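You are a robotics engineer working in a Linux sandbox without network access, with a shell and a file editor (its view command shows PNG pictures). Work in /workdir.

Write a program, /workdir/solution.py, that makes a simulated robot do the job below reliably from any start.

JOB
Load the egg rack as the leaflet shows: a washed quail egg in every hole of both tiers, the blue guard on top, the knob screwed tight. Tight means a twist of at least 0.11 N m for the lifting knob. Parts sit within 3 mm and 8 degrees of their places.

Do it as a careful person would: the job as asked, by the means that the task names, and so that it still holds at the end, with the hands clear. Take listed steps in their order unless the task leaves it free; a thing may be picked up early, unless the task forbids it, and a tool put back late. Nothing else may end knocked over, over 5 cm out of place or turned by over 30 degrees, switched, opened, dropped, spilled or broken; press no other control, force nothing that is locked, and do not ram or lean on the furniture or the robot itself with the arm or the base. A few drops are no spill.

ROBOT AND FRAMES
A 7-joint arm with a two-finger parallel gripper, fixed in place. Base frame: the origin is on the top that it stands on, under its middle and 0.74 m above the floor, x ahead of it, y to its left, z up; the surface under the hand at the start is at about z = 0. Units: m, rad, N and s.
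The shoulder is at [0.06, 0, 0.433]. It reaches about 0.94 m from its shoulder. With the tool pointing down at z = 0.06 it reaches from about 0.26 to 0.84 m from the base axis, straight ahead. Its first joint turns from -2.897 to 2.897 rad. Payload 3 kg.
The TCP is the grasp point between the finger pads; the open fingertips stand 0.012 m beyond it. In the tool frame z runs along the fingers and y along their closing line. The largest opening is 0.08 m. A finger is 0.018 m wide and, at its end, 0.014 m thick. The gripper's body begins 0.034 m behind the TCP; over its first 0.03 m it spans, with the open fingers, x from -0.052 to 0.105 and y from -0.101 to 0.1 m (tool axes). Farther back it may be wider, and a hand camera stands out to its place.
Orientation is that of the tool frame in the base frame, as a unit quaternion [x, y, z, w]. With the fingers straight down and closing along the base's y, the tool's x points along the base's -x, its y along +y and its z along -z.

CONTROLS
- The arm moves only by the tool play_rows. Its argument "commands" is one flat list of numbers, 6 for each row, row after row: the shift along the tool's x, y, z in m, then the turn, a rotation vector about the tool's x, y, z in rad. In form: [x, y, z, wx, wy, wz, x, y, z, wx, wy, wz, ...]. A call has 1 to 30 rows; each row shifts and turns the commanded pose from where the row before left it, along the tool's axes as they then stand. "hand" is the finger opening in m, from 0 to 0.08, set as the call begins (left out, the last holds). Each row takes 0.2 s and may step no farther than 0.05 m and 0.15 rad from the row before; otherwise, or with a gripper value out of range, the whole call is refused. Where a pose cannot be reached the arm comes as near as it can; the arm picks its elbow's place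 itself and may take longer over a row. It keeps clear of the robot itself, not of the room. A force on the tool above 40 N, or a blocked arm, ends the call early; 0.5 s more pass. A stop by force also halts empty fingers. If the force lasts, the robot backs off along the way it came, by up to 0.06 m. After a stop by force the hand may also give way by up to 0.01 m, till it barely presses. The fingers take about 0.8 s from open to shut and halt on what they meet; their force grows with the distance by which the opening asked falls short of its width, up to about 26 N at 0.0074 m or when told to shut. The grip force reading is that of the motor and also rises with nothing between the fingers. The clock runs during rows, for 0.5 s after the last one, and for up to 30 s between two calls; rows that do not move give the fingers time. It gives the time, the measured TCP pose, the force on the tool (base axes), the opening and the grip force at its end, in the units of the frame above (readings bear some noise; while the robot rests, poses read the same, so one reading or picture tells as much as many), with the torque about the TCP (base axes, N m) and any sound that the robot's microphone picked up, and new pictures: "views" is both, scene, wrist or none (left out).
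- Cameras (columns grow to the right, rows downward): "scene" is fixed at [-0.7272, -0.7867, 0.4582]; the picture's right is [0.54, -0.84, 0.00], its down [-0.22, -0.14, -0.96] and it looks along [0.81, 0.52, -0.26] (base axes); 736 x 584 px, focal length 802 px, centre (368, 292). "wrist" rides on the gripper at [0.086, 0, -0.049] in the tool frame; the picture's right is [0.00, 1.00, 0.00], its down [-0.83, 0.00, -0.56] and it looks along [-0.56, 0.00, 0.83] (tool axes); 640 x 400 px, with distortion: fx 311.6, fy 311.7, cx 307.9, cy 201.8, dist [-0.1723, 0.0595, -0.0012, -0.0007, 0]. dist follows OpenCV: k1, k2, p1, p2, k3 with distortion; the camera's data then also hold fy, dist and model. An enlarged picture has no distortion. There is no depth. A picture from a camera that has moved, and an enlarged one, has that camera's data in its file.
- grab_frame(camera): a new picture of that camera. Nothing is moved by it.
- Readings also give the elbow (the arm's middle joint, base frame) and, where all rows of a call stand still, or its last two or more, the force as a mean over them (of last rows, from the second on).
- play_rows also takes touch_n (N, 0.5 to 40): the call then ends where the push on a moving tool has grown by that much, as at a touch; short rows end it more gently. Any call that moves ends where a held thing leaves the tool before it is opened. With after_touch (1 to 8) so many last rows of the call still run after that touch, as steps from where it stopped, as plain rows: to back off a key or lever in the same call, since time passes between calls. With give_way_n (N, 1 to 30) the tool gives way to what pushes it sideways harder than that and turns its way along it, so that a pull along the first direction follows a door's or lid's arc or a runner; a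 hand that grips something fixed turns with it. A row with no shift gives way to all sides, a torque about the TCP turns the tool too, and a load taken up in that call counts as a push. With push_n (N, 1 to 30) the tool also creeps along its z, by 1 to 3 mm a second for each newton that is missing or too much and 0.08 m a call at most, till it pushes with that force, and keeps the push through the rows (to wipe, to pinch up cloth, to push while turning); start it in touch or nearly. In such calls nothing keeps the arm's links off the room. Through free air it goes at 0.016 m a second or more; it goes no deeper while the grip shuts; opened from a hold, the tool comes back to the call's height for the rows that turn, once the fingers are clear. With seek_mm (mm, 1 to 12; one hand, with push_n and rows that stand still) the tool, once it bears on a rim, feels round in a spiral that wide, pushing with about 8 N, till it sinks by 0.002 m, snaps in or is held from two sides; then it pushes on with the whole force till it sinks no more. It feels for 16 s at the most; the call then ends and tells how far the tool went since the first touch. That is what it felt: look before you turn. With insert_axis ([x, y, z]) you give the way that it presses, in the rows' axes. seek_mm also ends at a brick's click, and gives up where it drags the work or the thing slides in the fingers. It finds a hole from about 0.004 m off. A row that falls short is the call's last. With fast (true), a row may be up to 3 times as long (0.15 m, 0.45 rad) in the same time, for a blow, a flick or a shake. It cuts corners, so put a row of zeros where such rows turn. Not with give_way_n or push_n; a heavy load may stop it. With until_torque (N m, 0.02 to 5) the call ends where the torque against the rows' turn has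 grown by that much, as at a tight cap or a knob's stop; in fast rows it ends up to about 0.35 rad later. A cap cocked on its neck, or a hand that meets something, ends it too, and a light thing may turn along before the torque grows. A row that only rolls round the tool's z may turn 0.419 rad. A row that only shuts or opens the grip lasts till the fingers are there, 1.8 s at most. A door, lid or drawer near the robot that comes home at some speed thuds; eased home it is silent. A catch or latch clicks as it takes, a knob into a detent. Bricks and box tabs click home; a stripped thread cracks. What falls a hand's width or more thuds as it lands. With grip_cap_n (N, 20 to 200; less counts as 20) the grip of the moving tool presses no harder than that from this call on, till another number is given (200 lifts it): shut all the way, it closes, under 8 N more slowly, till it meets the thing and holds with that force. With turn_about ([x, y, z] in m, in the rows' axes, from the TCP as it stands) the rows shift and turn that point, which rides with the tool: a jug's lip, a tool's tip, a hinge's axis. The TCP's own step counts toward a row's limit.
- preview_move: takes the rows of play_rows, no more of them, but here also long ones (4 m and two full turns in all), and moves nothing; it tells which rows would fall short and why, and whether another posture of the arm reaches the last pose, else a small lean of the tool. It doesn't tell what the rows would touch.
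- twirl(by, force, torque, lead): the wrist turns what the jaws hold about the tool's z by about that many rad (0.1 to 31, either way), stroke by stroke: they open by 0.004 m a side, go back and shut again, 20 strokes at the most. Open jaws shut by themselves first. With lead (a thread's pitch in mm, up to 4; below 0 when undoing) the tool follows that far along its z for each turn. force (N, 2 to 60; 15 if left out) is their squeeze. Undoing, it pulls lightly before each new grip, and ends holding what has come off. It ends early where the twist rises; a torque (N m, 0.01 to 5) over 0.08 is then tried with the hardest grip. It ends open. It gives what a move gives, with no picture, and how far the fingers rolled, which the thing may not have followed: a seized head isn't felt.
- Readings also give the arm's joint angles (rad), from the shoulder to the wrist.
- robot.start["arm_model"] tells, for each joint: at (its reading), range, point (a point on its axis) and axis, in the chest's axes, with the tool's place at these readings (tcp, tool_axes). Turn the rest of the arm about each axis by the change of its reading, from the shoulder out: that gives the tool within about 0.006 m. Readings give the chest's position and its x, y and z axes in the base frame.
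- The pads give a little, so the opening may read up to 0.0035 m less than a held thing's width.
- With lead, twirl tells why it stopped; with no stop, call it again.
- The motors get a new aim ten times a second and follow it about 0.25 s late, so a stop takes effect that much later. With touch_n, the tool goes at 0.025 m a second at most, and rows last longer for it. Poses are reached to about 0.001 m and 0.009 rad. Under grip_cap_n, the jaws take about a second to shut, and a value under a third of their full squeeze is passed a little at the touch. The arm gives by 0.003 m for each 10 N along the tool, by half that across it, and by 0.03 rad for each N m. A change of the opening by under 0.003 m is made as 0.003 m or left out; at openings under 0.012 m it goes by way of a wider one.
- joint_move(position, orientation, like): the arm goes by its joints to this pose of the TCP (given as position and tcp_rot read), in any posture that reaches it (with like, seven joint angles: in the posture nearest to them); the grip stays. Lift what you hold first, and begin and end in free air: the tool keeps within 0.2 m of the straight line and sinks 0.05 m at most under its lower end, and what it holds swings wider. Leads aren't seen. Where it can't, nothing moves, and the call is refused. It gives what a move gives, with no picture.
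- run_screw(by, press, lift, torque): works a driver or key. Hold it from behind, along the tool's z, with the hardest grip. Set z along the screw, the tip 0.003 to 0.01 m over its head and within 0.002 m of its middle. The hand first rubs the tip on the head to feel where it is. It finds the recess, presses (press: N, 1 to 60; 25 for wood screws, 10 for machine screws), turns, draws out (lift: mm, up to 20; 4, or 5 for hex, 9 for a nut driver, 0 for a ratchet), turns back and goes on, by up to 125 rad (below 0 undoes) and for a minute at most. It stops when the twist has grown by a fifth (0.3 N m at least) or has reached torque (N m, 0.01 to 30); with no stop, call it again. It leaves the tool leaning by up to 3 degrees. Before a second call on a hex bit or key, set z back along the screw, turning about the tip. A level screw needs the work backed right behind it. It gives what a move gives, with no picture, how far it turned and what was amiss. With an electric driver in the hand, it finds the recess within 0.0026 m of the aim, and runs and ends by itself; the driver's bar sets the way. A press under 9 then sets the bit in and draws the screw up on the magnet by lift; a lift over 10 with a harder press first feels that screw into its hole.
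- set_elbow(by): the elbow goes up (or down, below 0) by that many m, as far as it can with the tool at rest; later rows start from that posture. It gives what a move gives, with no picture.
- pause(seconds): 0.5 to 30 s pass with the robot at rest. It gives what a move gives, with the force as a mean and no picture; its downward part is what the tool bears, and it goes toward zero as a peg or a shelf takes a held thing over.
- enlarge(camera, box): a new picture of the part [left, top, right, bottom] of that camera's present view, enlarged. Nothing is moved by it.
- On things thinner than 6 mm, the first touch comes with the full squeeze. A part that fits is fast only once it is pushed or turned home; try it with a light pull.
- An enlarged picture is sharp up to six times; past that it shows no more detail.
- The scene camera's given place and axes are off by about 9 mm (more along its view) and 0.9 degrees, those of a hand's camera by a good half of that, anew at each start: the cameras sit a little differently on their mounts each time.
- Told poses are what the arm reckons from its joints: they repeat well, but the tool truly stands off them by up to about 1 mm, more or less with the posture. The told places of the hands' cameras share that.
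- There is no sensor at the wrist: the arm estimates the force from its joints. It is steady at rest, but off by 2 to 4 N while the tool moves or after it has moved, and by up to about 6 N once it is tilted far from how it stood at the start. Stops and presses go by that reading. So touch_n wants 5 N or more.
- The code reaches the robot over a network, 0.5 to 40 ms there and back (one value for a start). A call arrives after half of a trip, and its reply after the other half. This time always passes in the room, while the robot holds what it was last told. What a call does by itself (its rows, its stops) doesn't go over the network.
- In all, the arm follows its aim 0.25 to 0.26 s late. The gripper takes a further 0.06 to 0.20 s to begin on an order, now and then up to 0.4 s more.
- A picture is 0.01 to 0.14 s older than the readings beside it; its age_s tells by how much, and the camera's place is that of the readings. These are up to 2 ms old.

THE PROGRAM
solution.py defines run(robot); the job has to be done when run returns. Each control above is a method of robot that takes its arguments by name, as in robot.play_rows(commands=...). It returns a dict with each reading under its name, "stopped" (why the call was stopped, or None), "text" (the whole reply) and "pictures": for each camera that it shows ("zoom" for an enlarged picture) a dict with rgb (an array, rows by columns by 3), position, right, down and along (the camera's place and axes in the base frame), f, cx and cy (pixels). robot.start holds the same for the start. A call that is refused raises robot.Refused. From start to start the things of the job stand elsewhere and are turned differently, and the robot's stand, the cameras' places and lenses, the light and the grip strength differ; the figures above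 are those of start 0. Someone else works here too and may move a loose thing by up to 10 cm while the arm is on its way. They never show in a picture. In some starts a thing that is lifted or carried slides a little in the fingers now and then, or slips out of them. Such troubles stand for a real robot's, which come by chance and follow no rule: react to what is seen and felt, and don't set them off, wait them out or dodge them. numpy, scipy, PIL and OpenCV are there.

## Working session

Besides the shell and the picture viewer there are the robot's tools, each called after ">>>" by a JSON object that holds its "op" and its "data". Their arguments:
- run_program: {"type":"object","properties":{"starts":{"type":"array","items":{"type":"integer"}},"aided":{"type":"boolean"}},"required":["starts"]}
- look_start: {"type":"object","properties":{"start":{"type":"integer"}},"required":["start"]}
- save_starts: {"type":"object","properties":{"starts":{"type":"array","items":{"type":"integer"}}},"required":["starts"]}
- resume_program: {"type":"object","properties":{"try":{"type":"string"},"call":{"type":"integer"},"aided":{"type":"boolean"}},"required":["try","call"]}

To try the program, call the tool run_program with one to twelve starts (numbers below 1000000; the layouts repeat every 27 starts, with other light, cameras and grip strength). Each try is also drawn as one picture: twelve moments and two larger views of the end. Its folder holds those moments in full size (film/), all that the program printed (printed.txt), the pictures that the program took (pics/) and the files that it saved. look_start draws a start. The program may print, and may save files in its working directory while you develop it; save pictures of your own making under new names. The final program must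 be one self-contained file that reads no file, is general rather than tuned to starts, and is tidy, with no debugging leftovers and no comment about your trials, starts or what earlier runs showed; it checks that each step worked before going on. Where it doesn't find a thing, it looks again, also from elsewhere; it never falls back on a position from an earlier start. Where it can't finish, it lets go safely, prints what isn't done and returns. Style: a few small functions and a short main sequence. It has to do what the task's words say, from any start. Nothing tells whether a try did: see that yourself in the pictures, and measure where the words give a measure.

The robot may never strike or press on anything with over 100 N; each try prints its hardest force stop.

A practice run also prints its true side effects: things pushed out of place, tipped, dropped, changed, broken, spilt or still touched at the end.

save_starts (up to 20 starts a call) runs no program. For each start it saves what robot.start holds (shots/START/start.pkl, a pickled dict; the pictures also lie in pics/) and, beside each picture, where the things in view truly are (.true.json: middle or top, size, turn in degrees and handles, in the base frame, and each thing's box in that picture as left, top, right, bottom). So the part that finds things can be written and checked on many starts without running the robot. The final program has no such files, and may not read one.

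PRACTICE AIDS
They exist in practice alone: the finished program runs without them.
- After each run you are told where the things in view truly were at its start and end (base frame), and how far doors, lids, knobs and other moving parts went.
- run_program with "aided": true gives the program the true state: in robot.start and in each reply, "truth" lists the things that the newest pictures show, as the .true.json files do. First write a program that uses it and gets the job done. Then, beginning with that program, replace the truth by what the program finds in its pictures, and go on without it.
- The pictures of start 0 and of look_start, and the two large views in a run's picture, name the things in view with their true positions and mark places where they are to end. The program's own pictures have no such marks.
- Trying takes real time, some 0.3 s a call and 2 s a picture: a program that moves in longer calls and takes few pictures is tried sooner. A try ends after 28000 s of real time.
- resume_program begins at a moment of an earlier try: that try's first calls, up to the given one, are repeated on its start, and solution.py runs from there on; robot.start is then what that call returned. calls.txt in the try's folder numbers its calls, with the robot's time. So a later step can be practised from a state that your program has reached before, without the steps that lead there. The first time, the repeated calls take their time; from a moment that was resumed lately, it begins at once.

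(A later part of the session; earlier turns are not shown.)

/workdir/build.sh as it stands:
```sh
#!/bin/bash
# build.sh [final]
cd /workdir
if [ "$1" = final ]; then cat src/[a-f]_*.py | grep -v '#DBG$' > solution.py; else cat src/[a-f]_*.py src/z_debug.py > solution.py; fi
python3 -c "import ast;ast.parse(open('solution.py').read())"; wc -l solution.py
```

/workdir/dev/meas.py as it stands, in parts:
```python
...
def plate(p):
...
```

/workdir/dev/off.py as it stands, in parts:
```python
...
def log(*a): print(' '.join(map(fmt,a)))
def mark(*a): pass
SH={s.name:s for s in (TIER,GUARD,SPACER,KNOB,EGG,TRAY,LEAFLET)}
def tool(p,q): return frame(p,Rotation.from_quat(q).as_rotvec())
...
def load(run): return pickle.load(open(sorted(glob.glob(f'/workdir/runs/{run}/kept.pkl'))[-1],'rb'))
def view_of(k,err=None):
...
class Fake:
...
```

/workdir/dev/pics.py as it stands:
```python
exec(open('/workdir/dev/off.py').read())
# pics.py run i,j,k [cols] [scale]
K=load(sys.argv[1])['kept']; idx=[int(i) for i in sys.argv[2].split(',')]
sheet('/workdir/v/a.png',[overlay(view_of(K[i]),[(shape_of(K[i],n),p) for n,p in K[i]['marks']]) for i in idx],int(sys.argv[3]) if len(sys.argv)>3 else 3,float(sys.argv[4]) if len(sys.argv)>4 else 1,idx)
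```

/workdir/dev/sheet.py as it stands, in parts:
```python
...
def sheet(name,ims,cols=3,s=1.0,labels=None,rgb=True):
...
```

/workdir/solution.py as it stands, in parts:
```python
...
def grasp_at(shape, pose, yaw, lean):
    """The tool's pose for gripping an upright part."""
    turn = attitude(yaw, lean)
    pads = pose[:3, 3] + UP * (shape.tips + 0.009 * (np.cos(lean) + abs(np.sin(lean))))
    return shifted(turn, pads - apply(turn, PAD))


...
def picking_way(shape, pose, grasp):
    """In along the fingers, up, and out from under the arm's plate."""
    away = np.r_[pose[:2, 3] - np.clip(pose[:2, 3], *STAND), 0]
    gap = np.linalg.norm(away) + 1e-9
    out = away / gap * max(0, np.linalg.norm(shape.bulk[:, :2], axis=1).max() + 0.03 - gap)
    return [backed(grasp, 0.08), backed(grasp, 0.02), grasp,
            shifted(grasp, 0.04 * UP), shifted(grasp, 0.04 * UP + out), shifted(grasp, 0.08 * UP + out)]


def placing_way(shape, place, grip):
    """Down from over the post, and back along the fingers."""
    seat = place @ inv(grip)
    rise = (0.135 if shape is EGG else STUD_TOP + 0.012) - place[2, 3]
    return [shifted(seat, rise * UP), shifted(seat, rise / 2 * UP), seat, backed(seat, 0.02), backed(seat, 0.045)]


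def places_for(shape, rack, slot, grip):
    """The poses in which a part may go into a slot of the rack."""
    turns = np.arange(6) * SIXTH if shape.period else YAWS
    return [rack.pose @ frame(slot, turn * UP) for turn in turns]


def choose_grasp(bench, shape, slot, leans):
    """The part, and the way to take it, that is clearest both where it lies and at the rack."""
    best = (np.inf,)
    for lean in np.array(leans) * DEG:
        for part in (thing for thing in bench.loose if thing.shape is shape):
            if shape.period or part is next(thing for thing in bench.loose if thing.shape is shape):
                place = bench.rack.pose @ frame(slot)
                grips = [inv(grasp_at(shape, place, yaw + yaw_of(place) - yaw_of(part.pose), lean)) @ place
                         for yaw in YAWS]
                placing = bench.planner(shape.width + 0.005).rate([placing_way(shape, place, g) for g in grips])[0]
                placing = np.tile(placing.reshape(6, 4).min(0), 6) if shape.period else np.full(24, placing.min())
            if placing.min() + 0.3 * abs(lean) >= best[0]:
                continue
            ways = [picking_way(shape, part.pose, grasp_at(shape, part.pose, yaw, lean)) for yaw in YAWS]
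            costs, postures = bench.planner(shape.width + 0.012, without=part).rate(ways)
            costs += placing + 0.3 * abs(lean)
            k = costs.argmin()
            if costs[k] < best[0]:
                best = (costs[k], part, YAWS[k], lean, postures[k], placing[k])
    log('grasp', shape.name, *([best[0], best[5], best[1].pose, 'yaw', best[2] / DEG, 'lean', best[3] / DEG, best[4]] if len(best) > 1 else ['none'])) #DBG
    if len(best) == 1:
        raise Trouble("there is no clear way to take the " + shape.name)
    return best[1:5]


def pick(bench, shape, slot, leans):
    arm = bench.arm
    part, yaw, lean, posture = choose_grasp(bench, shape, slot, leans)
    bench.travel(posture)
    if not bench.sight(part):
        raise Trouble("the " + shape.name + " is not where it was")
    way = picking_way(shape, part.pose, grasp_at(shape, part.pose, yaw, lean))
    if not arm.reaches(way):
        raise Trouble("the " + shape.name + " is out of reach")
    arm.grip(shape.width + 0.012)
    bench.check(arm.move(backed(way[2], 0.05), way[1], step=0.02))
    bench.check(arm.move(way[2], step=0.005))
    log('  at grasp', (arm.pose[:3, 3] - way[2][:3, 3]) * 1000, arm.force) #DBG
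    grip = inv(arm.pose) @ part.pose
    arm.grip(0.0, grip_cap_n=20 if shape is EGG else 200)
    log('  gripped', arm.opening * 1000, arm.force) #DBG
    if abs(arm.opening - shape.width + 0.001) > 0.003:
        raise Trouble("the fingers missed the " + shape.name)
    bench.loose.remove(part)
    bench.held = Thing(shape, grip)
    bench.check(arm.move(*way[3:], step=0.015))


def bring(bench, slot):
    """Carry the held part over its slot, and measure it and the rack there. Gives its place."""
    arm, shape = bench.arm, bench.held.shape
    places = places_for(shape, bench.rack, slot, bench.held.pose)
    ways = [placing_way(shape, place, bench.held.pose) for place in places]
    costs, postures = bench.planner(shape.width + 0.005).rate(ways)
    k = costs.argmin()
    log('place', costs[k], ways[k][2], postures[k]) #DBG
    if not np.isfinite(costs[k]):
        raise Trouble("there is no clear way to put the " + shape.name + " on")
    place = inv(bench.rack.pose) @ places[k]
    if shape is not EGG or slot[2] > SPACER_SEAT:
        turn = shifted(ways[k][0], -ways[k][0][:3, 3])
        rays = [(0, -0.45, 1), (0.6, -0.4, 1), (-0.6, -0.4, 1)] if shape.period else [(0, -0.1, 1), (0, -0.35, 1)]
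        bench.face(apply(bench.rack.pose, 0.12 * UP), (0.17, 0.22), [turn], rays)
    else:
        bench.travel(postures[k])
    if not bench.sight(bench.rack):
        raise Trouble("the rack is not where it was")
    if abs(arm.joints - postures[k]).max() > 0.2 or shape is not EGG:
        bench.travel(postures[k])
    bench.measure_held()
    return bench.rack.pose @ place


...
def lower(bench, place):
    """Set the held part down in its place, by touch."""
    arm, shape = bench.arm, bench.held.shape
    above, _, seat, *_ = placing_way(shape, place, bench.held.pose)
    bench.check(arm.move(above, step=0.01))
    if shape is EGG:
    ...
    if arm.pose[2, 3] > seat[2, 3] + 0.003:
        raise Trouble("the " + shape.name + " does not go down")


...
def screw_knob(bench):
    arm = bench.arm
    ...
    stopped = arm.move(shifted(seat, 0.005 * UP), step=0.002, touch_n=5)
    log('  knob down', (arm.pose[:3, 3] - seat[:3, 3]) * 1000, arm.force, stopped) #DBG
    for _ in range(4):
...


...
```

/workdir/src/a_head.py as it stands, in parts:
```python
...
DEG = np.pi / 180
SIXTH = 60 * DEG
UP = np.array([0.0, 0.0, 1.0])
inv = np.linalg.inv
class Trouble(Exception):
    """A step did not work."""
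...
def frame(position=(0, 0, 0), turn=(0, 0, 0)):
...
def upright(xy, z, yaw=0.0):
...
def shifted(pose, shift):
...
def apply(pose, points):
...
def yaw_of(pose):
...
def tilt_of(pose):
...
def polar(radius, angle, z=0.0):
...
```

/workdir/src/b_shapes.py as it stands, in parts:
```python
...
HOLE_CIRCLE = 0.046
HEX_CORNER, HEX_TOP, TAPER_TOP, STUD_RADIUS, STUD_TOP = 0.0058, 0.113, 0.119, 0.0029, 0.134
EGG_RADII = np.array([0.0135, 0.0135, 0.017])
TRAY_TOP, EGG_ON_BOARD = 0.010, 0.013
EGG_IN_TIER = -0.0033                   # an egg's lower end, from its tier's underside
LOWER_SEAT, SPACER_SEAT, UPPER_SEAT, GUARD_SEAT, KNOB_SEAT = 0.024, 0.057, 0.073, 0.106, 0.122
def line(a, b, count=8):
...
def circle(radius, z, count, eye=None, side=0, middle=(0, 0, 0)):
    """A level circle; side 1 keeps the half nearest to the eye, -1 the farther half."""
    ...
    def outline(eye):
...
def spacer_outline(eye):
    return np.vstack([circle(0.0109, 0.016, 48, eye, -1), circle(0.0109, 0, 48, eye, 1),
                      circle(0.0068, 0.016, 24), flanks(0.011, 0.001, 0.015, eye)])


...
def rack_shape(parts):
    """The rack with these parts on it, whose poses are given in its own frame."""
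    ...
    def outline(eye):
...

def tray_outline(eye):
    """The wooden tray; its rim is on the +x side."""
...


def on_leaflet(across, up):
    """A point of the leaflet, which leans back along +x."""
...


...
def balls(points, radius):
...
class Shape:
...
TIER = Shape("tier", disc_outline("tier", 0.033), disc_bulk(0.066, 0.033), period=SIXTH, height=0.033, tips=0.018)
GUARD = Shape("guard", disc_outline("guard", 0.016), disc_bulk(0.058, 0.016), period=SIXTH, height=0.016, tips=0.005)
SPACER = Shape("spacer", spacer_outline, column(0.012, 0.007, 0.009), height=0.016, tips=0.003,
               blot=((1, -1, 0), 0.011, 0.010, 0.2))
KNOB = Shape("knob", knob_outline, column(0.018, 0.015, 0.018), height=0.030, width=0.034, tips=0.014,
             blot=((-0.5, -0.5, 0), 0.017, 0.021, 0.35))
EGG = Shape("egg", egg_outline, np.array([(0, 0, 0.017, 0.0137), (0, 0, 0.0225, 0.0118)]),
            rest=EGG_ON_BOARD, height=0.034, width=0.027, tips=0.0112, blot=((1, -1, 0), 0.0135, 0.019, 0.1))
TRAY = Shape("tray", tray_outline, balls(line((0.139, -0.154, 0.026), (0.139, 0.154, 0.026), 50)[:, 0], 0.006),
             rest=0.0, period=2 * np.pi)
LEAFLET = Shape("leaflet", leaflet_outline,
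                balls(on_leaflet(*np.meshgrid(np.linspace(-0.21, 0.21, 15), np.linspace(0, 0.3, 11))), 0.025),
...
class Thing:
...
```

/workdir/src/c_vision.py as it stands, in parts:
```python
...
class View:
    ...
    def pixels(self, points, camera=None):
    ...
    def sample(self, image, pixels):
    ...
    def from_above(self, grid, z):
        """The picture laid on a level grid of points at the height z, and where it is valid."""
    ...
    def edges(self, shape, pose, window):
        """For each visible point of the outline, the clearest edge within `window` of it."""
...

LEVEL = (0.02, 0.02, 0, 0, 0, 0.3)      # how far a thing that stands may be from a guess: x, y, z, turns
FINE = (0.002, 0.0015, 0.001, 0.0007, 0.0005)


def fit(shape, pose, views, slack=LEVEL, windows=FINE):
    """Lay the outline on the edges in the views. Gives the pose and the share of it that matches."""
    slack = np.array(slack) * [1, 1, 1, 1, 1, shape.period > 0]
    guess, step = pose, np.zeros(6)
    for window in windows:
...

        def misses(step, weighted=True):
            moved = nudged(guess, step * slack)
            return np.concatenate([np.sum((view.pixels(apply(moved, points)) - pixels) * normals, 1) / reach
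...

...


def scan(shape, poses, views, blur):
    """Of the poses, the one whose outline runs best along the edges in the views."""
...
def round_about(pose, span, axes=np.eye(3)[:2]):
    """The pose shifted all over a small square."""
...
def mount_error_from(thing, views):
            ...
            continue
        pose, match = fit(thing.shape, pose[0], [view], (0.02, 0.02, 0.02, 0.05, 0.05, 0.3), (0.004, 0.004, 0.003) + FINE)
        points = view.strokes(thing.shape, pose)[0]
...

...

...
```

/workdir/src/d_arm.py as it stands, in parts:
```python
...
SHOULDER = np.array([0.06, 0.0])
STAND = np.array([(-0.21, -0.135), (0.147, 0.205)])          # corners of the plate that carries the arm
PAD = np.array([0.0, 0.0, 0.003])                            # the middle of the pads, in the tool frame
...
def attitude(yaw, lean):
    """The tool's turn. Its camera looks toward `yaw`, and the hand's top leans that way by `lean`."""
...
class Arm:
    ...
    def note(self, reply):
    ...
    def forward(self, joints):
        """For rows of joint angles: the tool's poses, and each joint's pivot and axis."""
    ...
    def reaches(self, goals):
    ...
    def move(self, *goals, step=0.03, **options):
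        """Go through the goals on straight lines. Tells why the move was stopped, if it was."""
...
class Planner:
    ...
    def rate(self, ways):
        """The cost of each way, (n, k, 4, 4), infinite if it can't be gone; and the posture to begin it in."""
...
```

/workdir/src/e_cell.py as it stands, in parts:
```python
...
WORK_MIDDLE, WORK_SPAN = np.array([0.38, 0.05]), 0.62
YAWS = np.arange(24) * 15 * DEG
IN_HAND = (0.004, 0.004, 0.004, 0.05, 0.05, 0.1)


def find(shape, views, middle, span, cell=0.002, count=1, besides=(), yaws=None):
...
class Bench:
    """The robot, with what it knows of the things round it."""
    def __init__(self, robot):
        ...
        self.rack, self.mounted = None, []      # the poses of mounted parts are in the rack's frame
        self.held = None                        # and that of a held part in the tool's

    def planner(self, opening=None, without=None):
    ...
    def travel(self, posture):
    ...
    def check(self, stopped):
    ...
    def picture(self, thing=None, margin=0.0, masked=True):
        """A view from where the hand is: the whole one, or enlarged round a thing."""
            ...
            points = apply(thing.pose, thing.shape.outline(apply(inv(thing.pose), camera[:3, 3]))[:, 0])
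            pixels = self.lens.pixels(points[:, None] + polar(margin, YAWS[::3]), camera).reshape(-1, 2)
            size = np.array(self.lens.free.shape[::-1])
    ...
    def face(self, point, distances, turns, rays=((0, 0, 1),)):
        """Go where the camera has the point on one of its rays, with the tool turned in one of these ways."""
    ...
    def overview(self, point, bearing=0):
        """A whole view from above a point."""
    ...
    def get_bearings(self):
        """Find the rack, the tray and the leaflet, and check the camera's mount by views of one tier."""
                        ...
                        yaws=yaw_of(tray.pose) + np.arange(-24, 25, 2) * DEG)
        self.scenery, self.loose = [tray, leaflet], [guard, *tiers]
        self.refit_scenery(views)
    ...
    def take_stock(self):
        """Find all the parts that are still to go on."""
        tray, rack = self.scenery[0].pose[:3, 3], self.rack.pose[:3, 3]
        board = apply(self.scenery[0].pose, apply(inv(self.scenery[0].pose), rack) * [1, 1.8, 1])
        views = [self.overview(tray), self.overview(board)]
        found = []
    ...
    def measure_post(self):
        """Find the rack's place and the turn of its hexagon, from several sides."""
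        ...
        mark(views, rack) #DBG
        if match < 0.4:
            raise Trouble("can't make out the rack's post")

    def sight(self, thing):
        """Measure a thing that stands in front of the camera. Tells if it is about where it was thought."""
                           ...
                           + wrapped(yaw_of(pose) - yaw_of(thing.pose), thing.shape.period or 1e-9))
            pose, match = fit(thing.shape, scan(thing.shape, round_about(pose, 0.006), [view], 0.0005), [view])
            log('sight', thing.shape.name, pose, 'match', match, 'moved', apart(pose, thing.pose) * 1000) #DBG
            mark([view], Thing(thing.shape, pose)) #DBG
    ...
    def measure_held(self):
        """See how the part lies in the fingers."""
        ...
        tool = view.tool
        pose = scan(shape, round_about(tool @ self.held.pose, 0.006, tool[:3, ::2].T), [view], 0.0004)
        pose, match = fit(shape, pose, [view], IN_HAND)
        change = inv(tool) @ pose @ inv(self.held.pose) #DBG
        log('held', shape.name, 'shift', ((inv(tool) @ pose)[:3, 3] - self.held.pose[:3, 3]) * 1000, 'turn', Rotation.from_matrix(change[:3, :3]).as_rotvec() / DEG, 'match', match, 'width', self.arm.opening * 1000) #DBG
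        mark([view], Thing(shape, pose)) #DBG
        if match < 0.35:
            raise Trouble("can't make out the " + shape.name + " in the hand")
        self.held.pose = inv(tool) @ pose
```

View /workdir/v/a.png

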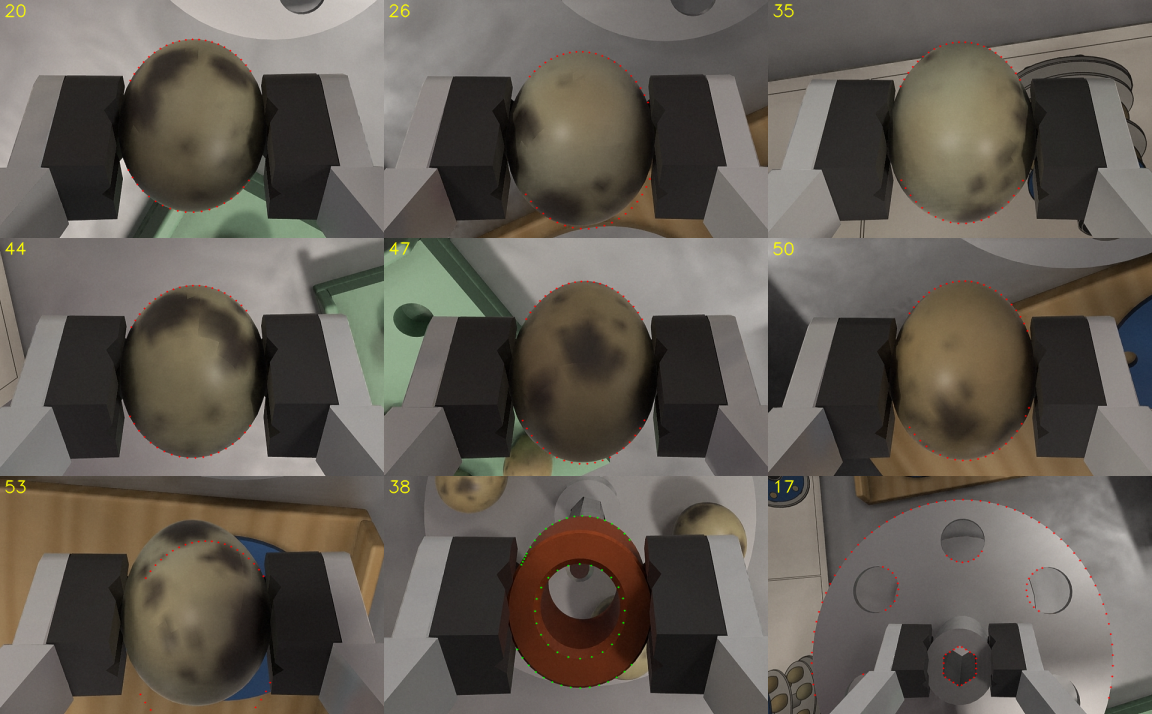

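```bash
cd /workdir && cat > /tmp/t5.py <<'E'
exec(open('/workdir/dev/off.py').read())
K=load('007*')['kept']
def fitp(view,make,x0,windows,scale):
    x=np.array(x0,float)
    for w in windows:
        sh,pose=make(x); pts,pix,nor,wt,reach=view.edges(sh,pose,w)
        st=sh.outline(apply(inv(pose),view.camera[:3,3])); seen=view.sample(view.free,view.pixels(apply(pose,st))[:,:1])[:,0]>0
        def res(x):
            sh,pose=make(x); st=sh.outline(apply(inv(pose),view.camera[:3,3]))[seen,0]
            return np.sum((view.pixels(apply(pose,st))-pix)*nor,1)/reach*wt
        r=least_squares(res,x,loss='cauchy',f_scale=0.2,x_scale=scale,diff_step=None); x=r.x
    return x,np.median(abs(r.fun))*w*1000
def egg(a,c):
    R=np.array([a,a,c])
    def o(eye):
        ray=(eye-0.017*UP)/R; d=np.linalg.norm(ray); u=np.cross(ray,[0.3,0.9,0.1]); u/=np.linalg.norm(u); v=np.cross(ray/d,u)
        ring=circle(np.sqrt(1-d**-2),0,96)[...,:2]@np.array([u,v])+ray/d**2
        return ring*R+0.017*UP
    return Shape('egg',o,None)
for i,k in enumerate(K):
    if k['marks'] and k['marks'][0][0]=='egg' and not k['held']:
        v=view_of(k); p=k['marks'][0][1]
        x,r=fitp(v,lambda x:(egg(x[2],x[3]),shifted(p,[x[0],x[1],0])),[0,0,0.0135,0.017],[0.001,0.0007,0.0005],1e-3)
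        ray=p[:3,3]+0.017*UP-v.camera[:3,3]
        print(i,x*1000,'%.3f'%r,'dist %.3f angle %.0f'%(np.linalg.norm(ray),np.degrees(np.arccos(-ray[2]/np.linalg.norm(ray)))),v.rgb.shape)
print('held')
for i,k in enumerate(K):
    if k['marks'] and k['marks'][0][0]=='egg' and k['held']:
        v=view_of(k); p=k['tool']@k['held'][1]; T=k['tool']
        c0=apply(k['held'][1],0.017*UP)
        p=shifted(p,-c0[1]*T[:3,1])
        p=scan(EGG,[shifted(p,a*T[:3,0]+b*T[:3,2]+c*T[:3,1]) for a in np.arange(-4,4.1,0.5)/1e3 for b in np.arange(-4,4.1,0.5)/1e3 for c in (-5e-4,0,5e-4)],[v],0.0002)
        x,r=fitp(v,lambda x:(egg(0.0135,x[3]),shifted(p,x[:3])),[0,0,0,0.017],[0.0007,0.0005,0.0003],1e-3)
        print(i,'lean %.0f'%(tilt_of(T)/DEG),'before',c0*1000,'after',apply(inv(T)@shifted(p,x[:3]),0.017*UP)*1000,'c %.2f'%(x[3]*1000),'%.3f'%r)
E
python3 /tmp/t5.py; python3 dev/pics.py 007* 18,27,45,36,16,34 3 0.6
```

```text
18 [ 0.01  0.09 13.57  0.  ] 0.063 dist 0.157 angle 2 (397, 640, 3)
21 [ 0.14 -0.39 13.02 43.05] 0.045 dist 0.157 angle 2 (397, 640, 3)
24 [ 0.    0.   13.52 17.59] 0.032 dist 0.157 angle 5 (397, 640, 3)
27 [-0.45 -0.57 12.75 49.08] 0.051 dist 0.157 angle 3 (397, 640, 3)
30 [-0.02 -0.04 13.53 18.7 ] 0.040 dist 0.157 angle 4 (397, 640, 3)
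33 [-0.    0.05 13.53 15.86] 0.041 dist 0.155 angle 18 (397, 640, 3)
42 [ 0.14  0.05 13.49  6.69] 0.040 dist 0.158 angle 4 (397, 640, 3)
45 [-0.06 -0.03 13.39 17.15] 0.068 dist 0.156 angle 18 (397, 640, 3)
48 [-0.   -0.09 13.38 17.36] 0.049 dist 0.156 angle 18 (397, 640, 3)
51 [ 0.04  0.13 13.56 15.73] 0.039 dist 0.156 angle 18 (397, 640, 3)
held
20 lean 30 before [-3.27  0.5   8.63] after [-4.64  0.56  9.48] c 16.84 0.027
23 lean 30 before [-2.55 -1.05  8.68] after [-3.09 -0.95  8.39] c 16.29 0.038
26 lean 30 before [-3.14  0.14  8.69] after [-2.34 -0.67  6.05] c 14.65 0.051
29 lean 30 before [-3.03 -0.37  9.22] after [-6.53 -0.65 12.32] c 17.34 0.042
32 lean 30 before [-3.09 -0.05  8.95] after [-3.58  0.4   9.08] c 16.11 0.043
35 lean 15 before [-1.02  0.01  8.12] after [-3.58 -0.17 10.62] c 17.42 0.042
44 lean 30 before [-2.43  0.23  8.63] after [-4.35  0.95  8.72] c 16.62 0.047
47 lean 15 before [-1.27 -0.6   8.04] after [-7.25 -0.23 10.08] c 17.46 0.042
50 lean 15 before [-1.08  0.46  8.61] after [-3.06 -0.8   9.19] c 16.51 0.031
53 lean 15 before [-1.59  0.04  7.75] after [ 0.68 -1.07  6.12] c 15.90 0.046
```

View /workdir/v/a.png

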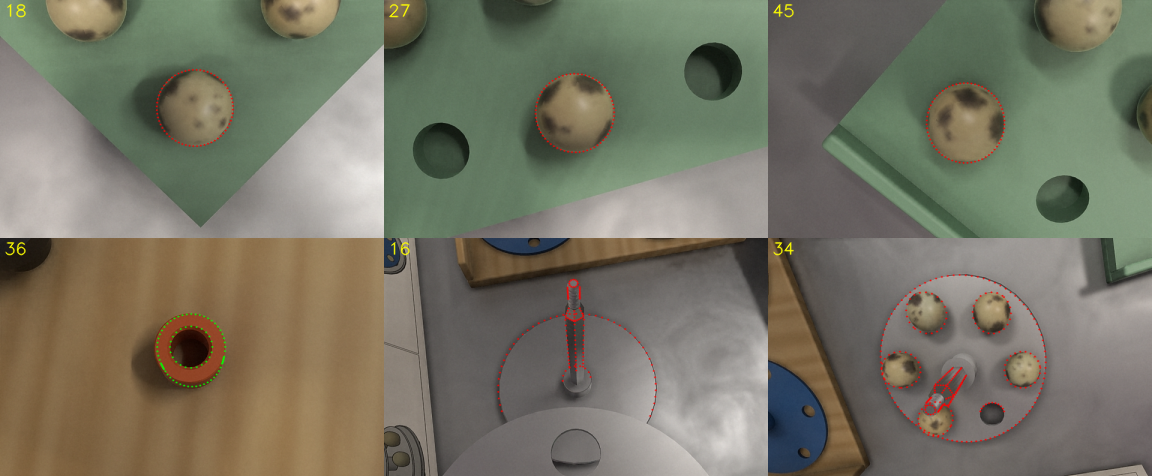

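```bash
cd /workdir && cat > /tmp/t6.py <<'E'
exec(open('/workdir/dev/off.py').read())
K=load('007*')['kept']
ims=[]
mid=np.array([0.2637,0.4575]); t=np.arange(-0.13,0.13,0.0005)
yaw=1*DEG
g=np.dstack(np.meshgrid(t,t))@np.array([[np.cos(yaw),np.sin(yaw)],[-np.sin(yaw),np.cos(yaw)]])+mid
for i,z in ((11,0.022),(0,0.022),(1,0.022)):
    v=view_of(K[i],K[11]['err']); im=v.from_above(g,z)[0].clip(0,255).astype(np.uint8)
    for k in range(0,520,20): im[k,::4]=255; im[::4,k]=255
    ims.append(im); print(v.camera[:3,3]-np.r_[mid,0])
sheet('v/a.png',ims,3,1)
E
python3 /tmp/t6.py
```

```text
[ 0.13 -0.02  0.45]
[-0.15 -0.12  0.57]
[ 0.05 -0.24  0.57]
```

View /workdir/v/a.png

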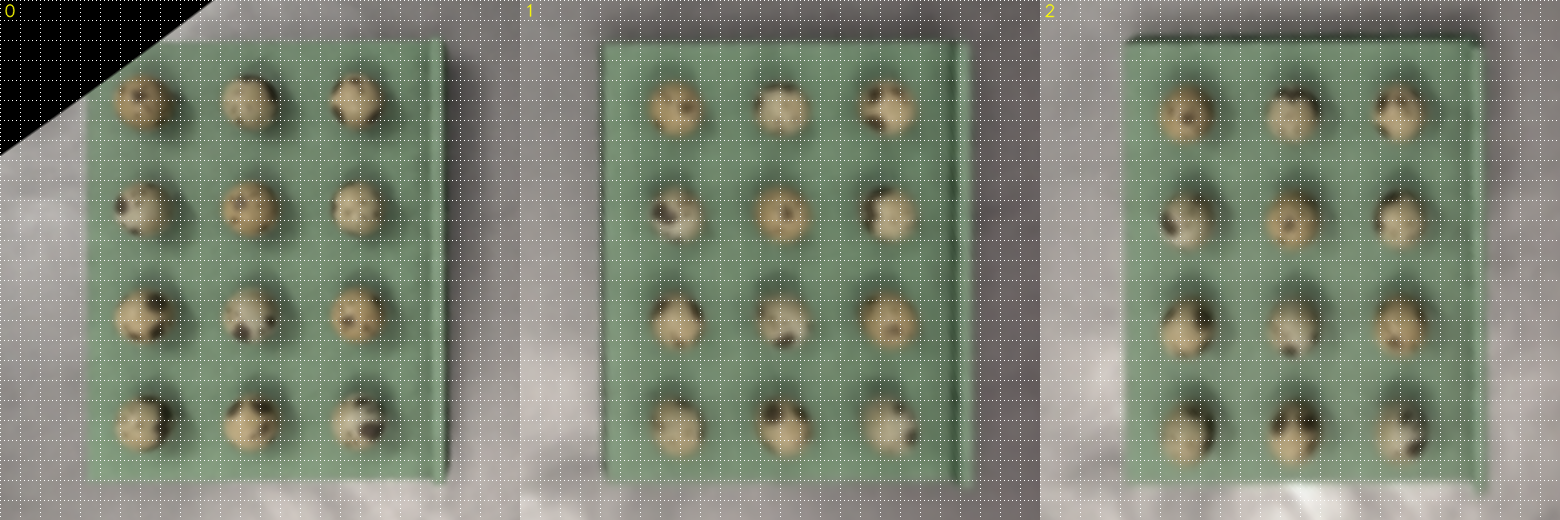

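```bash
cd /workdir && python3 - <<'E'
p='src/b_shapes.py'; s=open(p).read()
s=s.replace("EGG_IN_TIER = -0.0033 ","EGG_IN_TIER = -0.0050 ")
old=s[s.index("def tray_outline(eye):"):s.index("def on_leaflet(")]
new='''def tray_shape(name, length, width, top, rim):
    """A flat tray or board with a rim along its +x side."""
    x, y = length / 2, width / 2
    strokes = np.vstack([line((-x, side, top), (x - 0.008, side, top), 30) for side in (-y, y)]
                        + [line((edge, -y, z), (edge, y, z), 30) for edge, z in ((-x, top), (x, rim))])
    bulk = balls(line((x - 0.003, -y, rim - 0.004), (x - 0.003, y, rim - 0.004), 60)[:, 0], 0.0045)
    return Shape(name, lambda eye: strokes, bulk, rest=0.0, period=2 * np.pi)


'''
s=s.replace(old,new)
old=s[s.index('TRAY = Shape("tray"'):s.index('LEAFLET = Shape(')]
s=s.replace(old,'''TRAY = tray_shape("tray", 0.282, 0.308, TRAY_TOP, 0.030)
BOARD = tray_shape("egg board", 0.179, 0.220, BOARD_TOP, 0.032)
''')
s=s.replace("TRAY_TOP, EGG_ON_BOARD = 0.010, 0.013","TRAY_TOP, BOARD_TOP, EGG_ON_BOARD = 0.010, 0.022, 0.013")
s=s.replace("circle(0.0109, 0.016, 48, eye, -1), circle(0.0109, 0, 48, eye, 1),\n                      circle(0.0068, 0.016, 24)","circle(0.011, 0.016, 48, eye, -1), circle(0.011, 0, 48, eye, 1),\n                      circle(0.006, 0.015, 32, eye, 1)")
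s=s.replace("tips=0.0112","tips=0.0108")
open(p,'w').write(s)

p='src/c_vision.py'; s=open(p).read()
s=s.replace('''LEVEL = (0.02, 0.02, 0, 0, 0, 0.3)      # how far a thing that stands may be from a guess: x, y, z, turns
''','''# The ways in which a thing may differ from a guess: rows of shifts and turns.
LEVEL = np.diag([0.02, 0.02, 0, 0, 0, 0.3])[[0, 1, 5]]
ANY_WAY = np.diag([0.02, 0.02, 0.02, 0.05, 0.05, 0.3])
''')
s=s.replace("def fit(shape, pose, views, slack=LEVEL, windows=FINE):","def fit(shape, pose, views, ways=LEVEL, windows=FINE):")
s=s.replace('''    slack = np.array(slack) * [1, 1, 1, 1, 1, shape.period > 0]
    guess, step = pose, np.zeros(6)''','''    ways = ways * [1, 1, 1, 1, 1, shape.period > 0]
    guess, step = pose, np.zeros(len(ways))''')
s=s.replace("step * slack","step @ ways")
s=s.replace("(0.02, 0.02, 0.02, 0.05, 0.05, 0.3), (0.004","ANY_WAY, (0.004")
open(p,'w').write(s)

p='src/e_cell.py'; s=open(p).read()
s=s.replace("IN_HAND = (0.004, 0.004, 0.004, 0.05, 0.05, 0.1)\n","")
s=s.replace('''        self.scenery, self.loose = [tray, leaflet], [guard, *tiers]''','''        board, = find(BOARD, views, 1.8 * self.rack.pose[:3, 3] - 0.8 * tray.pose[:3, 3], 0.25, 0.004,
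                      yaws=yaw_of(tray.pose) + np.arange(-24, 25, 2) * DEG)
        self.scenery, self.loose = [tray, board, leaflet], [guard, *tiers]''')
s=s.replace('''        tray, rack = self.scenery[0].pose[:3, 3], self.rack.pose[:3, 3]
        board = apply(self.scenery[0].pose, apply(inv(self.scenery[0].pose), rack) * [1, 1.8, 1])
''','''        tray, board = (thing.pose[:3, 3] for thing in self.scenery[:2])
''')
s=s.replace('''        if match < 0.4:
            raise Trouble("can't make out the rack's post")
''','''        if match < 0.4:
            raise Trouble("can't make out the rack's post")
        self.post_yaw = yaw_of(rack.pose)
''')
s=s.replace("        self.held = None  ","        self.post_yaw = 0.0\n        self.held = None  ",1)
s=s.replace('''            pose, match = fit(thing.shape, scan(thing.shape, round_about(pose, 0.006), [view], 0.0005), [view])
''','''            pose, match = fit(thing.shape, scan(thing.shape, round_about(pose, 0.006), [view], 0.0005), [view],
                              LEVEL[:2] if thing is self.rack and not self.mounted else LEVEL)
''')
old=s[s.index("        pose = scan(shape, round_about(tool @ self.held.pose"):s.index("        change = inv(tool) @ pose @ inv(self.held.pose) #DBG")]
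new='''        pose = tool @ self.held.pose
        if shape.period:
            pose = scan(shape, round_about(pose, 0.006, tool[:3, ::2].T), [view], 0.0004)
            pose, match = fit(shape, pose, [view], ANY_WAY)
        else:
            ray = apply(pose, shape.height / 2 * UP) - view.camera[:3, 3]
            across = np.cross(ray, tool[:3, 1]) / np.linalg.norm(ray)
            slides = [shifted(pose, a * across + b * tool[:3, 1])
                      for a in np.arange(-0.006, 0.006, 0.0003) for b in np.arange(-0.0012, 0.0013, 0.0004)]
            pose, match = fit(shape, scan(shape, slides, [view], 0.0002), [view],
                              0.002 * np.c_[[across, tool[:3, 1]], np.zeros((2, 3))], FINE[2:])
'''
s=s.replace(old,new)
s=s.replace("if match < 0.35:\n            raise Trouble(\"can't make out the \" + shape.name + \" in the hand\")","if match < 0.3:\n            raise Trouble(\"can't make out the \" + shape.name + \" in the hand\")")
open(p,'w').write(s)
E
cat > src/f_job.py <<'E'
# ---------------------------------------------------------------- handling

def grasp_at(shape, pose, yaw, lean):
    """The tool's pose for gripping an upright part."""
    turn = attitude(yaw, lean)
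    pads = pose[:3, 3] + UP * (shape.tips + 0.009 * (np.cos(lean) + abs(np.sin(lean))))
    return shifted(turn, pads - apply(turn, PAD))


def backed(tool, distance):
    return tool @ frame((0, 0, -distance))


def picking_way(shape, pose, grasp):
    """In along the fingers, up, and out from under the arm's plate."""
    away = np.r_[pose[:2, 3] - np.clip(pose[:2, 3], *STAND), 0]
    gap = np.linalg.norm(away) + 1e-9
    out = away / gap * max(0, np.linalg.norm(shape.bulk[:, :2], axis=1).max() + 0.03 - gap)
    return [backed(grasp, 0.08), backed(grasp, 0.02), grasp,
            shifted(grasp, 0.04 * UP), shifted(grasp, 0.04 * UP + out), shifted(grasp, 0.08 * UP + out)]


def placing_way(shape, place, grip):
    """Down from over the post, and back along the fingers."""
    seat = place @ inv(grip)
    rise = (0.125 if shape is EGG else STUD_TOP + 0.012) - place[2, 3]
    return [shifted(seat, rise * UP), shifted(seat, rise / 2 * UP), seat, backed(seat, 0.02), backed(seat, 0.045)]


def places_for(bench, shape, slot):
    """The poses in which a part may go into a slot of the rack."""
    turns = bench.post_yaw + np.arange(6) * SIXTH if shape.period else YAWS
    return [upright(*np.split(apply(bench.rack.pose, slot), [2]), turn) for turn in turns]


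def rate_placing(bench, shape, slot, grip):
    ways = [placing_way(shape, place, grip) for place in places_for(bench, shape, slot)]
    return bench.planner(shape.width + 0.005).rate(ways)


def choose_grasp(bench, shape, slot, leans):
    """The part, and the way to take it, that is clearest both where it lies and at the rack."""
    best = (np.inf,)
    for lean in np.array(leans) * DEG:
        turns = np.arange(12) * 30 * DEG if shape.period else YAWS[::2]
        placing = [rate_placing(bench, shape, slot, inv(grasp_at(shape, np.eye(4), turn, lean)))[0].min() + extra
                   for turn, extra in zip(turns[:2 if shape.period else 1], (0, 0.3))]
        placing = np.resize(placing, len(turns)) + 2 * abs(lean - leans[0] * DEG)
        for part in (thing for thing in bench.loose if thing.shape is shape and placing.min() < best[0]):
            yaws = turns + yaw_of(part.pose)
            ways = [picking_way(shape, part.pose, grasp_at(shape, part.pose, yaw, lean)) for yaw in yaws]
            costs, postures = bench.planner(shape.width + 0.012, without=part).rate(ways)
            costs += placing
            k = costs.argmin()
            if costs[k] < best[0]:
                best = (costs[k], part, turns[k], lean, postures[k], placing[k])
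    log('grasp', shape.name, *([best[0], best[5], best[1].pose, 'yaw', best[2] / DEG, 'lean', best[3] / DEG, best[4]] if len(best) > 1 else ['none'])) #DBG
    if len(best) == 1:
        raise Trouble("there is no clear way to take the " + shape.name)
    return best[1:5]


def pick(bench, shape, slot, leans):
    arm = bench.arm
    part, turn, lean, posture = choose_grasp(bench, shape, slot, leans)
    bench.travel(posture)
    if not bench.sight(part):
        raise Trouble("the " + shape.name + " is not where it was")
    way = picking_way(shape, part.pose, grasp_at(shape, part.pose, yaw_of(part.pose) + turn, lean))
    if not arm.reaches(way):
        raise Trouble("the " + shape.name + " is out of reach")
    bench.check(arm.move(backed(way[2], 0.05), way[1], step=0.02, hand=shape.width + 0.012))
    bench.check(arm.move(way[2], step=0.005))
    log('  at grasp', (arm.pose[:3, 3] - way[2][:3, 3]) * 1000, arm.force) #DBG
    grip = inv(arm.pose) @ part.pose
    grip[1, 3] -= apply(grip, shape.height / 2 * UP)[1]
    arm.grip(0.0, grip_cap_n=20 if shape is EGG else 200)
    log('  gripped', arm.opening * 1000, arm.force) #DBG
    if abs(arm.opening - shape.width + 0.001) > 0.003:
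        raise Trouble("the fingers missed the " + shape.name)
    bench.loose.remove(part)
    bench.held = Thing(shape, grip)
    bench.check(arm.move(*way[3:], step=0.015))
    bench.measure_held() #DBG


def bring(bench, slot):
    """Carry the held part over its slot, and measure it and the rack there. Gives its place."""
    arm, shape = bench.arm, bench.held.shape
    costs, postures = rate_placing(bench, shape, slot, bench.held.pose)
    k = costs.argmin()
    log('place', costs[k], postures[k]) #DBG
    if not np.isfinite(costs[k]):
        raise Trouble("there is no clear way to put the " + shape.name + " on")
    if shape is not EGG:
        above = arm.forward(postures[k][None])[0][0]
        rays = [(0, -0.45, 1), (0.6, -0.4, 1), (-0.6, -0.4, 1)] if shape.period else [(0, -0.1, 1), (0, -0.35, 1)]
        bench.face(apply(bench.rack.pose, 0.12 * UP), (0.17, 0.22), [shifted(above, -above[:3, 3])], rays)
    else:
        bench.travel(postures[k])
    if not bench.sight(bench.rack):
        raise Trouble("the rack is not where it was")
    if shape is not EGG:
        bench.travel(postures[k])
    bench.measure_held()
    return places_for(bench, shape, slot)[k]


def let_go(bench, place):
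    arm, shape = bench.arm, bench.held.shape
    arm.grip(shape.width + (0.005 if shape is EGG else 0.012))
    bench.held = None
    bench.wanted.remove(shape)
    if shape.period:
        bench.rack.pose = upright(bench.rack.pose[:2, 3], 0.0, bench.post_yaw)
    bench.mounted.append(Thing(shape, inv(bench.rack.pose) @ place))
    bench.rack.shape = rack_shape(bench.mounted)
    bench.check(arm.move(backed(arm.pose, 0.015), step=0.005) or arm.move(backed(arm.pose, 0.03)))


def lower(bench, place):
    """Set the held part down in its place, by touch."""
    arm, shape = bench.arm, bench.held.shape
    above, _, seat, *_ = placing_way(shape, place, bench.held.pose)
    bench.check(arm.move(above, step=0.01))
    if shape is EGG:
        bench.check(arm.move(shifted(seat, 0.008 * UP), step=0.015))
    stopped = arm.move(shifted(seat, -0.0005 * UP), step=0.004, touch_n=8)
    log('  lowered', (arm.pose[:3, 3] - seat[:3, 3]) * 1000, arm.force, bool(stopped)) #DBG
    if arm.pose[2, 3] > seat[2, 3] + 0.003:
        raise Trouble("the " + shape.name + " does not go down")


def screw(bench, place):
    arm = bench.arm
    above, _, seat, *_ = placing_way(KNOB, place, bench.held.pose)
    bench.check(arm.move(above, step=0.01))
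    stopped = arm.move(shifted(seat, 0.005 * UP), step=0.002, touch_n=5)
    log('  knob down', (arm.pose[:3, 3] - seat[:3, 3]) * 1000, arm.force, stopped) #DBG
    for _ in range(4):
        reply = arm.note(bench.robot.twirl(by=31, torque=0.16, lead=1.0))
        log('  twirl', (arm.pose[:3, 3] - seat[:3, 3]) * 1000, reply['text']) #DBG
        if reply['stopped']:
            break


def put_on(bench, shape, slot, leans):
    for _ in range(3):
        try:
            if not bench.held:
                pick(bench, shape, slot, leans)
            place = bring(bench, slot)
            (screw if shape is KNOB else lower)(bench, place)
            return let_go(bench, place)
        except Trouble as trouble:
            log('TROUBLE', str(trouble)) #DBG
            bench.picture() #DBG
            if bench.held and abs(bench.arm.opening - shape.width + 0.001) > 0.004:
                bench.held = None
            if not bench.held:
                bench.arm.grip(shape.width + 0.012)
            bench.arm.move(shifted(bench.arm.pose, max(0, 0.17 - bench.arm.pose[2, 3]) * UP), step=0.015)
            if not bench.held:
                bench.take_stock()
    raise Trouble("the " + shape.name + " is not on")


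def fill_tier(bench, level):
    outward = np.arctan2(*(bench.rack.pose[:2, 3] - SHOULDER)[::-1])
    last = round((outward - yaw_of(bench.rack.pose)) / SIXTH)
    for hole in range(last + 1, last + 7):
        put_on(bench, EGG, polar(HOLE_CIRCLE, hole * SIXTH, level + EGG_IN_TIER), (0, 10, 20, 30, 45))


def run(robot):
    bench = Bench(robot)
    bench.arm.move(shifted(bench.arm.pose, (0.42 - bench.arm.pose[2, 3]) * UP))
    bench.get_bearings()
    bench.take_stock()
    bench.measure_post()
    put_on(bench, TIER, LOWER_SEAT * UP, (45,))
    fill_tier(bench, LOWER_SEAT)
    put_on(bench, SPACER, SPACER_SEAT * UP, (45, 40))
    put_on(bench, TIER, UPPER_SEAT * UP, (45, 0))
    fill_tier(bench, UPPER_SEAT)
    put_on(bench, GUARD, GUARD_SEAT * UP, (0,))
    put_on(bench, KNOB, KNOB_SEAT * UP, (0,))
    bench.overview(bench.rack.pose[:3, 3])


E
sed -i 's/^YAWS = np.arange(24) \* 15 \* DEG/YAWS = np.arange(36) * 10 * DEG/; s/polar(margin, YAWS\[::3\])/polar(margin, YAWS[::4])/' src/e_cell.py
sed -i 's/return \[upright(\*np.split(apply(bench.rack.pose, slot), \[2\]), turn) for turn in turns\]/return [frame(apply(bench.rack.pose, slot), turn * UP) for turn in turns]/' src/f_job.py
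sed -i 's/SH={s.name:s for s in (TIER,GUARD,SPACER,KNOB,EGG,TRAY,LEAFLET)}/SH={s.name:s for s in (TIER,GUARD,SPACER,KNOB,EGG,TRAY,BOARD,LEAFLET)}/' dev/off.py
./build.sh; python3 /tmp/t2.py | grep -v 'scenery\|   t'
cat > /tmp/t7.py <<'E'
exec(open('/workdir/dev/off.py').read())
D=load('007*'); K=D['kept']; b=Bench(Fake(D['start']))
for i,k in enumerate(K):
    if k['marks'] and k['held'] and k['marks'][0][0]==k['held'][0]:
        v=view_of(k); b.picture=lambda *a,**kw:v; g=k['held'][1].copy(); sh=SH[k['held'][0]]; g[1,3]-=apply(g,sh.height/2*UP)[1]; b.held=Thing(sh,g); b.arm.pose=k['tool']; b.measure_held()
E
python3 /tmp/t7.py
```

```text
1108 solution.py
  search guard 0.67 (632.0 371.0 10.0 y0.0 t0.0)
  search tier 0.79 (638.0 237.0 10.0 y0.0 t0.0)
  search tier 0.33 (796.0 243.0 10.0 y5.0 t0.0)
  search rack 0.50 (458.5 275.5 0.0 y0.0 t0.0)
  search tray 0.70 (715.3 306.3 0.0 y92.0 t0.0)
  search leaflet 0.48 (501.8 507.3 0.0 y98.0 t0.0)
  search egg board 0.73 (239.1 268.9 0.0 y88.0 t0.0)
t 12.941282033920288
grasp tier 1.75 1.47 (638.0 237.0 10.0 y0.0 t0.0) yaw 300.00 lean 45.00 [0.03 0.98 0.12 1.50 0.68 1.14 0.72]
grasp tier 2.56 2.28 (638.0 237.0 10.0 y0.0 t0.0) yaw 300.00 lean 45.00 [0.03 0.98 0.12 1.50 0.68 1.14 0.72]
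grasp guard 0.70 0.58 (632.0 371.0 10.0 y0.0 t0.0) yaw 60.00 lean 0.00 [0.58 0.88 0.00 1.61 0.00 0.65 -0.47]
  search guard 0.69 (359.0 -73.0 10.0 y35.0 t0.0)
  search tier 0.90 (239.0 -245.0 10.0 y35.0 t0.0)
  search tier 0.84 (221.0 -83.0 10.0 y35.0 t0.0)
  search rack 0.52 (309.5 123.5 0.0 y0.0 t0.0)
  search tray 0.70 (296.3 -157.7 0.0 y6.0 t0.0)
  search leaflet 0.54 (530.1 106.6 0.0 y6.0 t0.0)
  search egg board 0.81 (270.1 342.5 0.0 y0.0 t0.0)
t 12.904075384140015
grasp tier 1.70 1.46 (239.0 -245.0 10.0 y35.0 t0.0) yaw 300.00 lean 45.00 [-0.35 0.62 -0.37 2.28 -0.00 1.04 -0.30]
grasp tier 2.52 2.27 (239.0 -245.0 10.0 y35.0 t0.0) yaw 300.00 lean 45.00 [-0.35 0.62 -0.37 2.28 -0.00 1.04 -0.30]
grasp guard 1.87 1.68 (359.0 -73.0 10.0 y35.0 t0.0) yaw 330.00 lean 0.00 [-0.51 0.37 -0.01 2.77 -1.30 -0.00 0.70]
held tier shift [-1.52 1.25 -1.51] turn [2.60 -0.45 -2.91] match 0.92 width 79.90
held egg shift [-0.03 0.89 -0.06] turn [0.00 -0.00 -0.00] match 0.55 width 79.90
held egg shift [-0.11 -0.90 -0.18] turn [0.00 -0.00 -0.00] match 0.49 width 79.90
held egg shift [-0.70 -1.11 -1.17] turn [0.00 0.00 -0.00] match 0.63 width 79.90
held egg shift [0.31 -1.43 0.53] turn [-0.00 -0.00 -0.00] match 0.56 width 79.90
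held egg shift [0.15 0.40 0.27] turn [-0.00 0.00 0.00] match 0.69 width 79.90
held egg shift [0.52 0.32 0.87] turn [0.00 0.00 0.00] match 0.56 width 79.90
held spacer shift [0.41 1.01 0.72] turn [-0.00 -0.00 -0.00] match 0.57 width 79.90
held tier shift [-0.49 1.15 -0.31] turn [-0.25 0.04 -0.08] match 0.98 width 79.90
held egg shift [-0.60 1.15 -1.00] turn [0.00 0.00 -0.00] match 0.60 width 79.90
held egg shift [-0.94 -0.70 -1.55] turn [-0.00 -0.00 0.00] match 0.60 width 79.90
held egg shift [0.04 -0.90 0.06] turn [-0.00 -0.00 0.00] match 0.75 width 79.90
held egg shift [-0.01 -0.96 -0.01] turn [0.00 -0.00 -0.00] match 0.59 width 79.90
```

```bash
cd /workdir && sed -i 's/np.arange(-0.0012, 0.0013, 0.0004)/np.arange(-0.002, 0.0021, 0.0004)/' src/e_cell.py && ./build.sh && cat > dev/lg.sh <<'E'
#!/bin/bash
# lg.sh RUNDIRGLOB [pattern]
for d in /workdir/runs/$1; do echo "== $(basename $d)"; grep -v '  search\|stock\|scenery' $d/log.txt | grep -E "${2:-.}" | cut -c1-${3:-170}; done
E
chmod +x dev/lg.sh
```

```text
1108 solution.py
```

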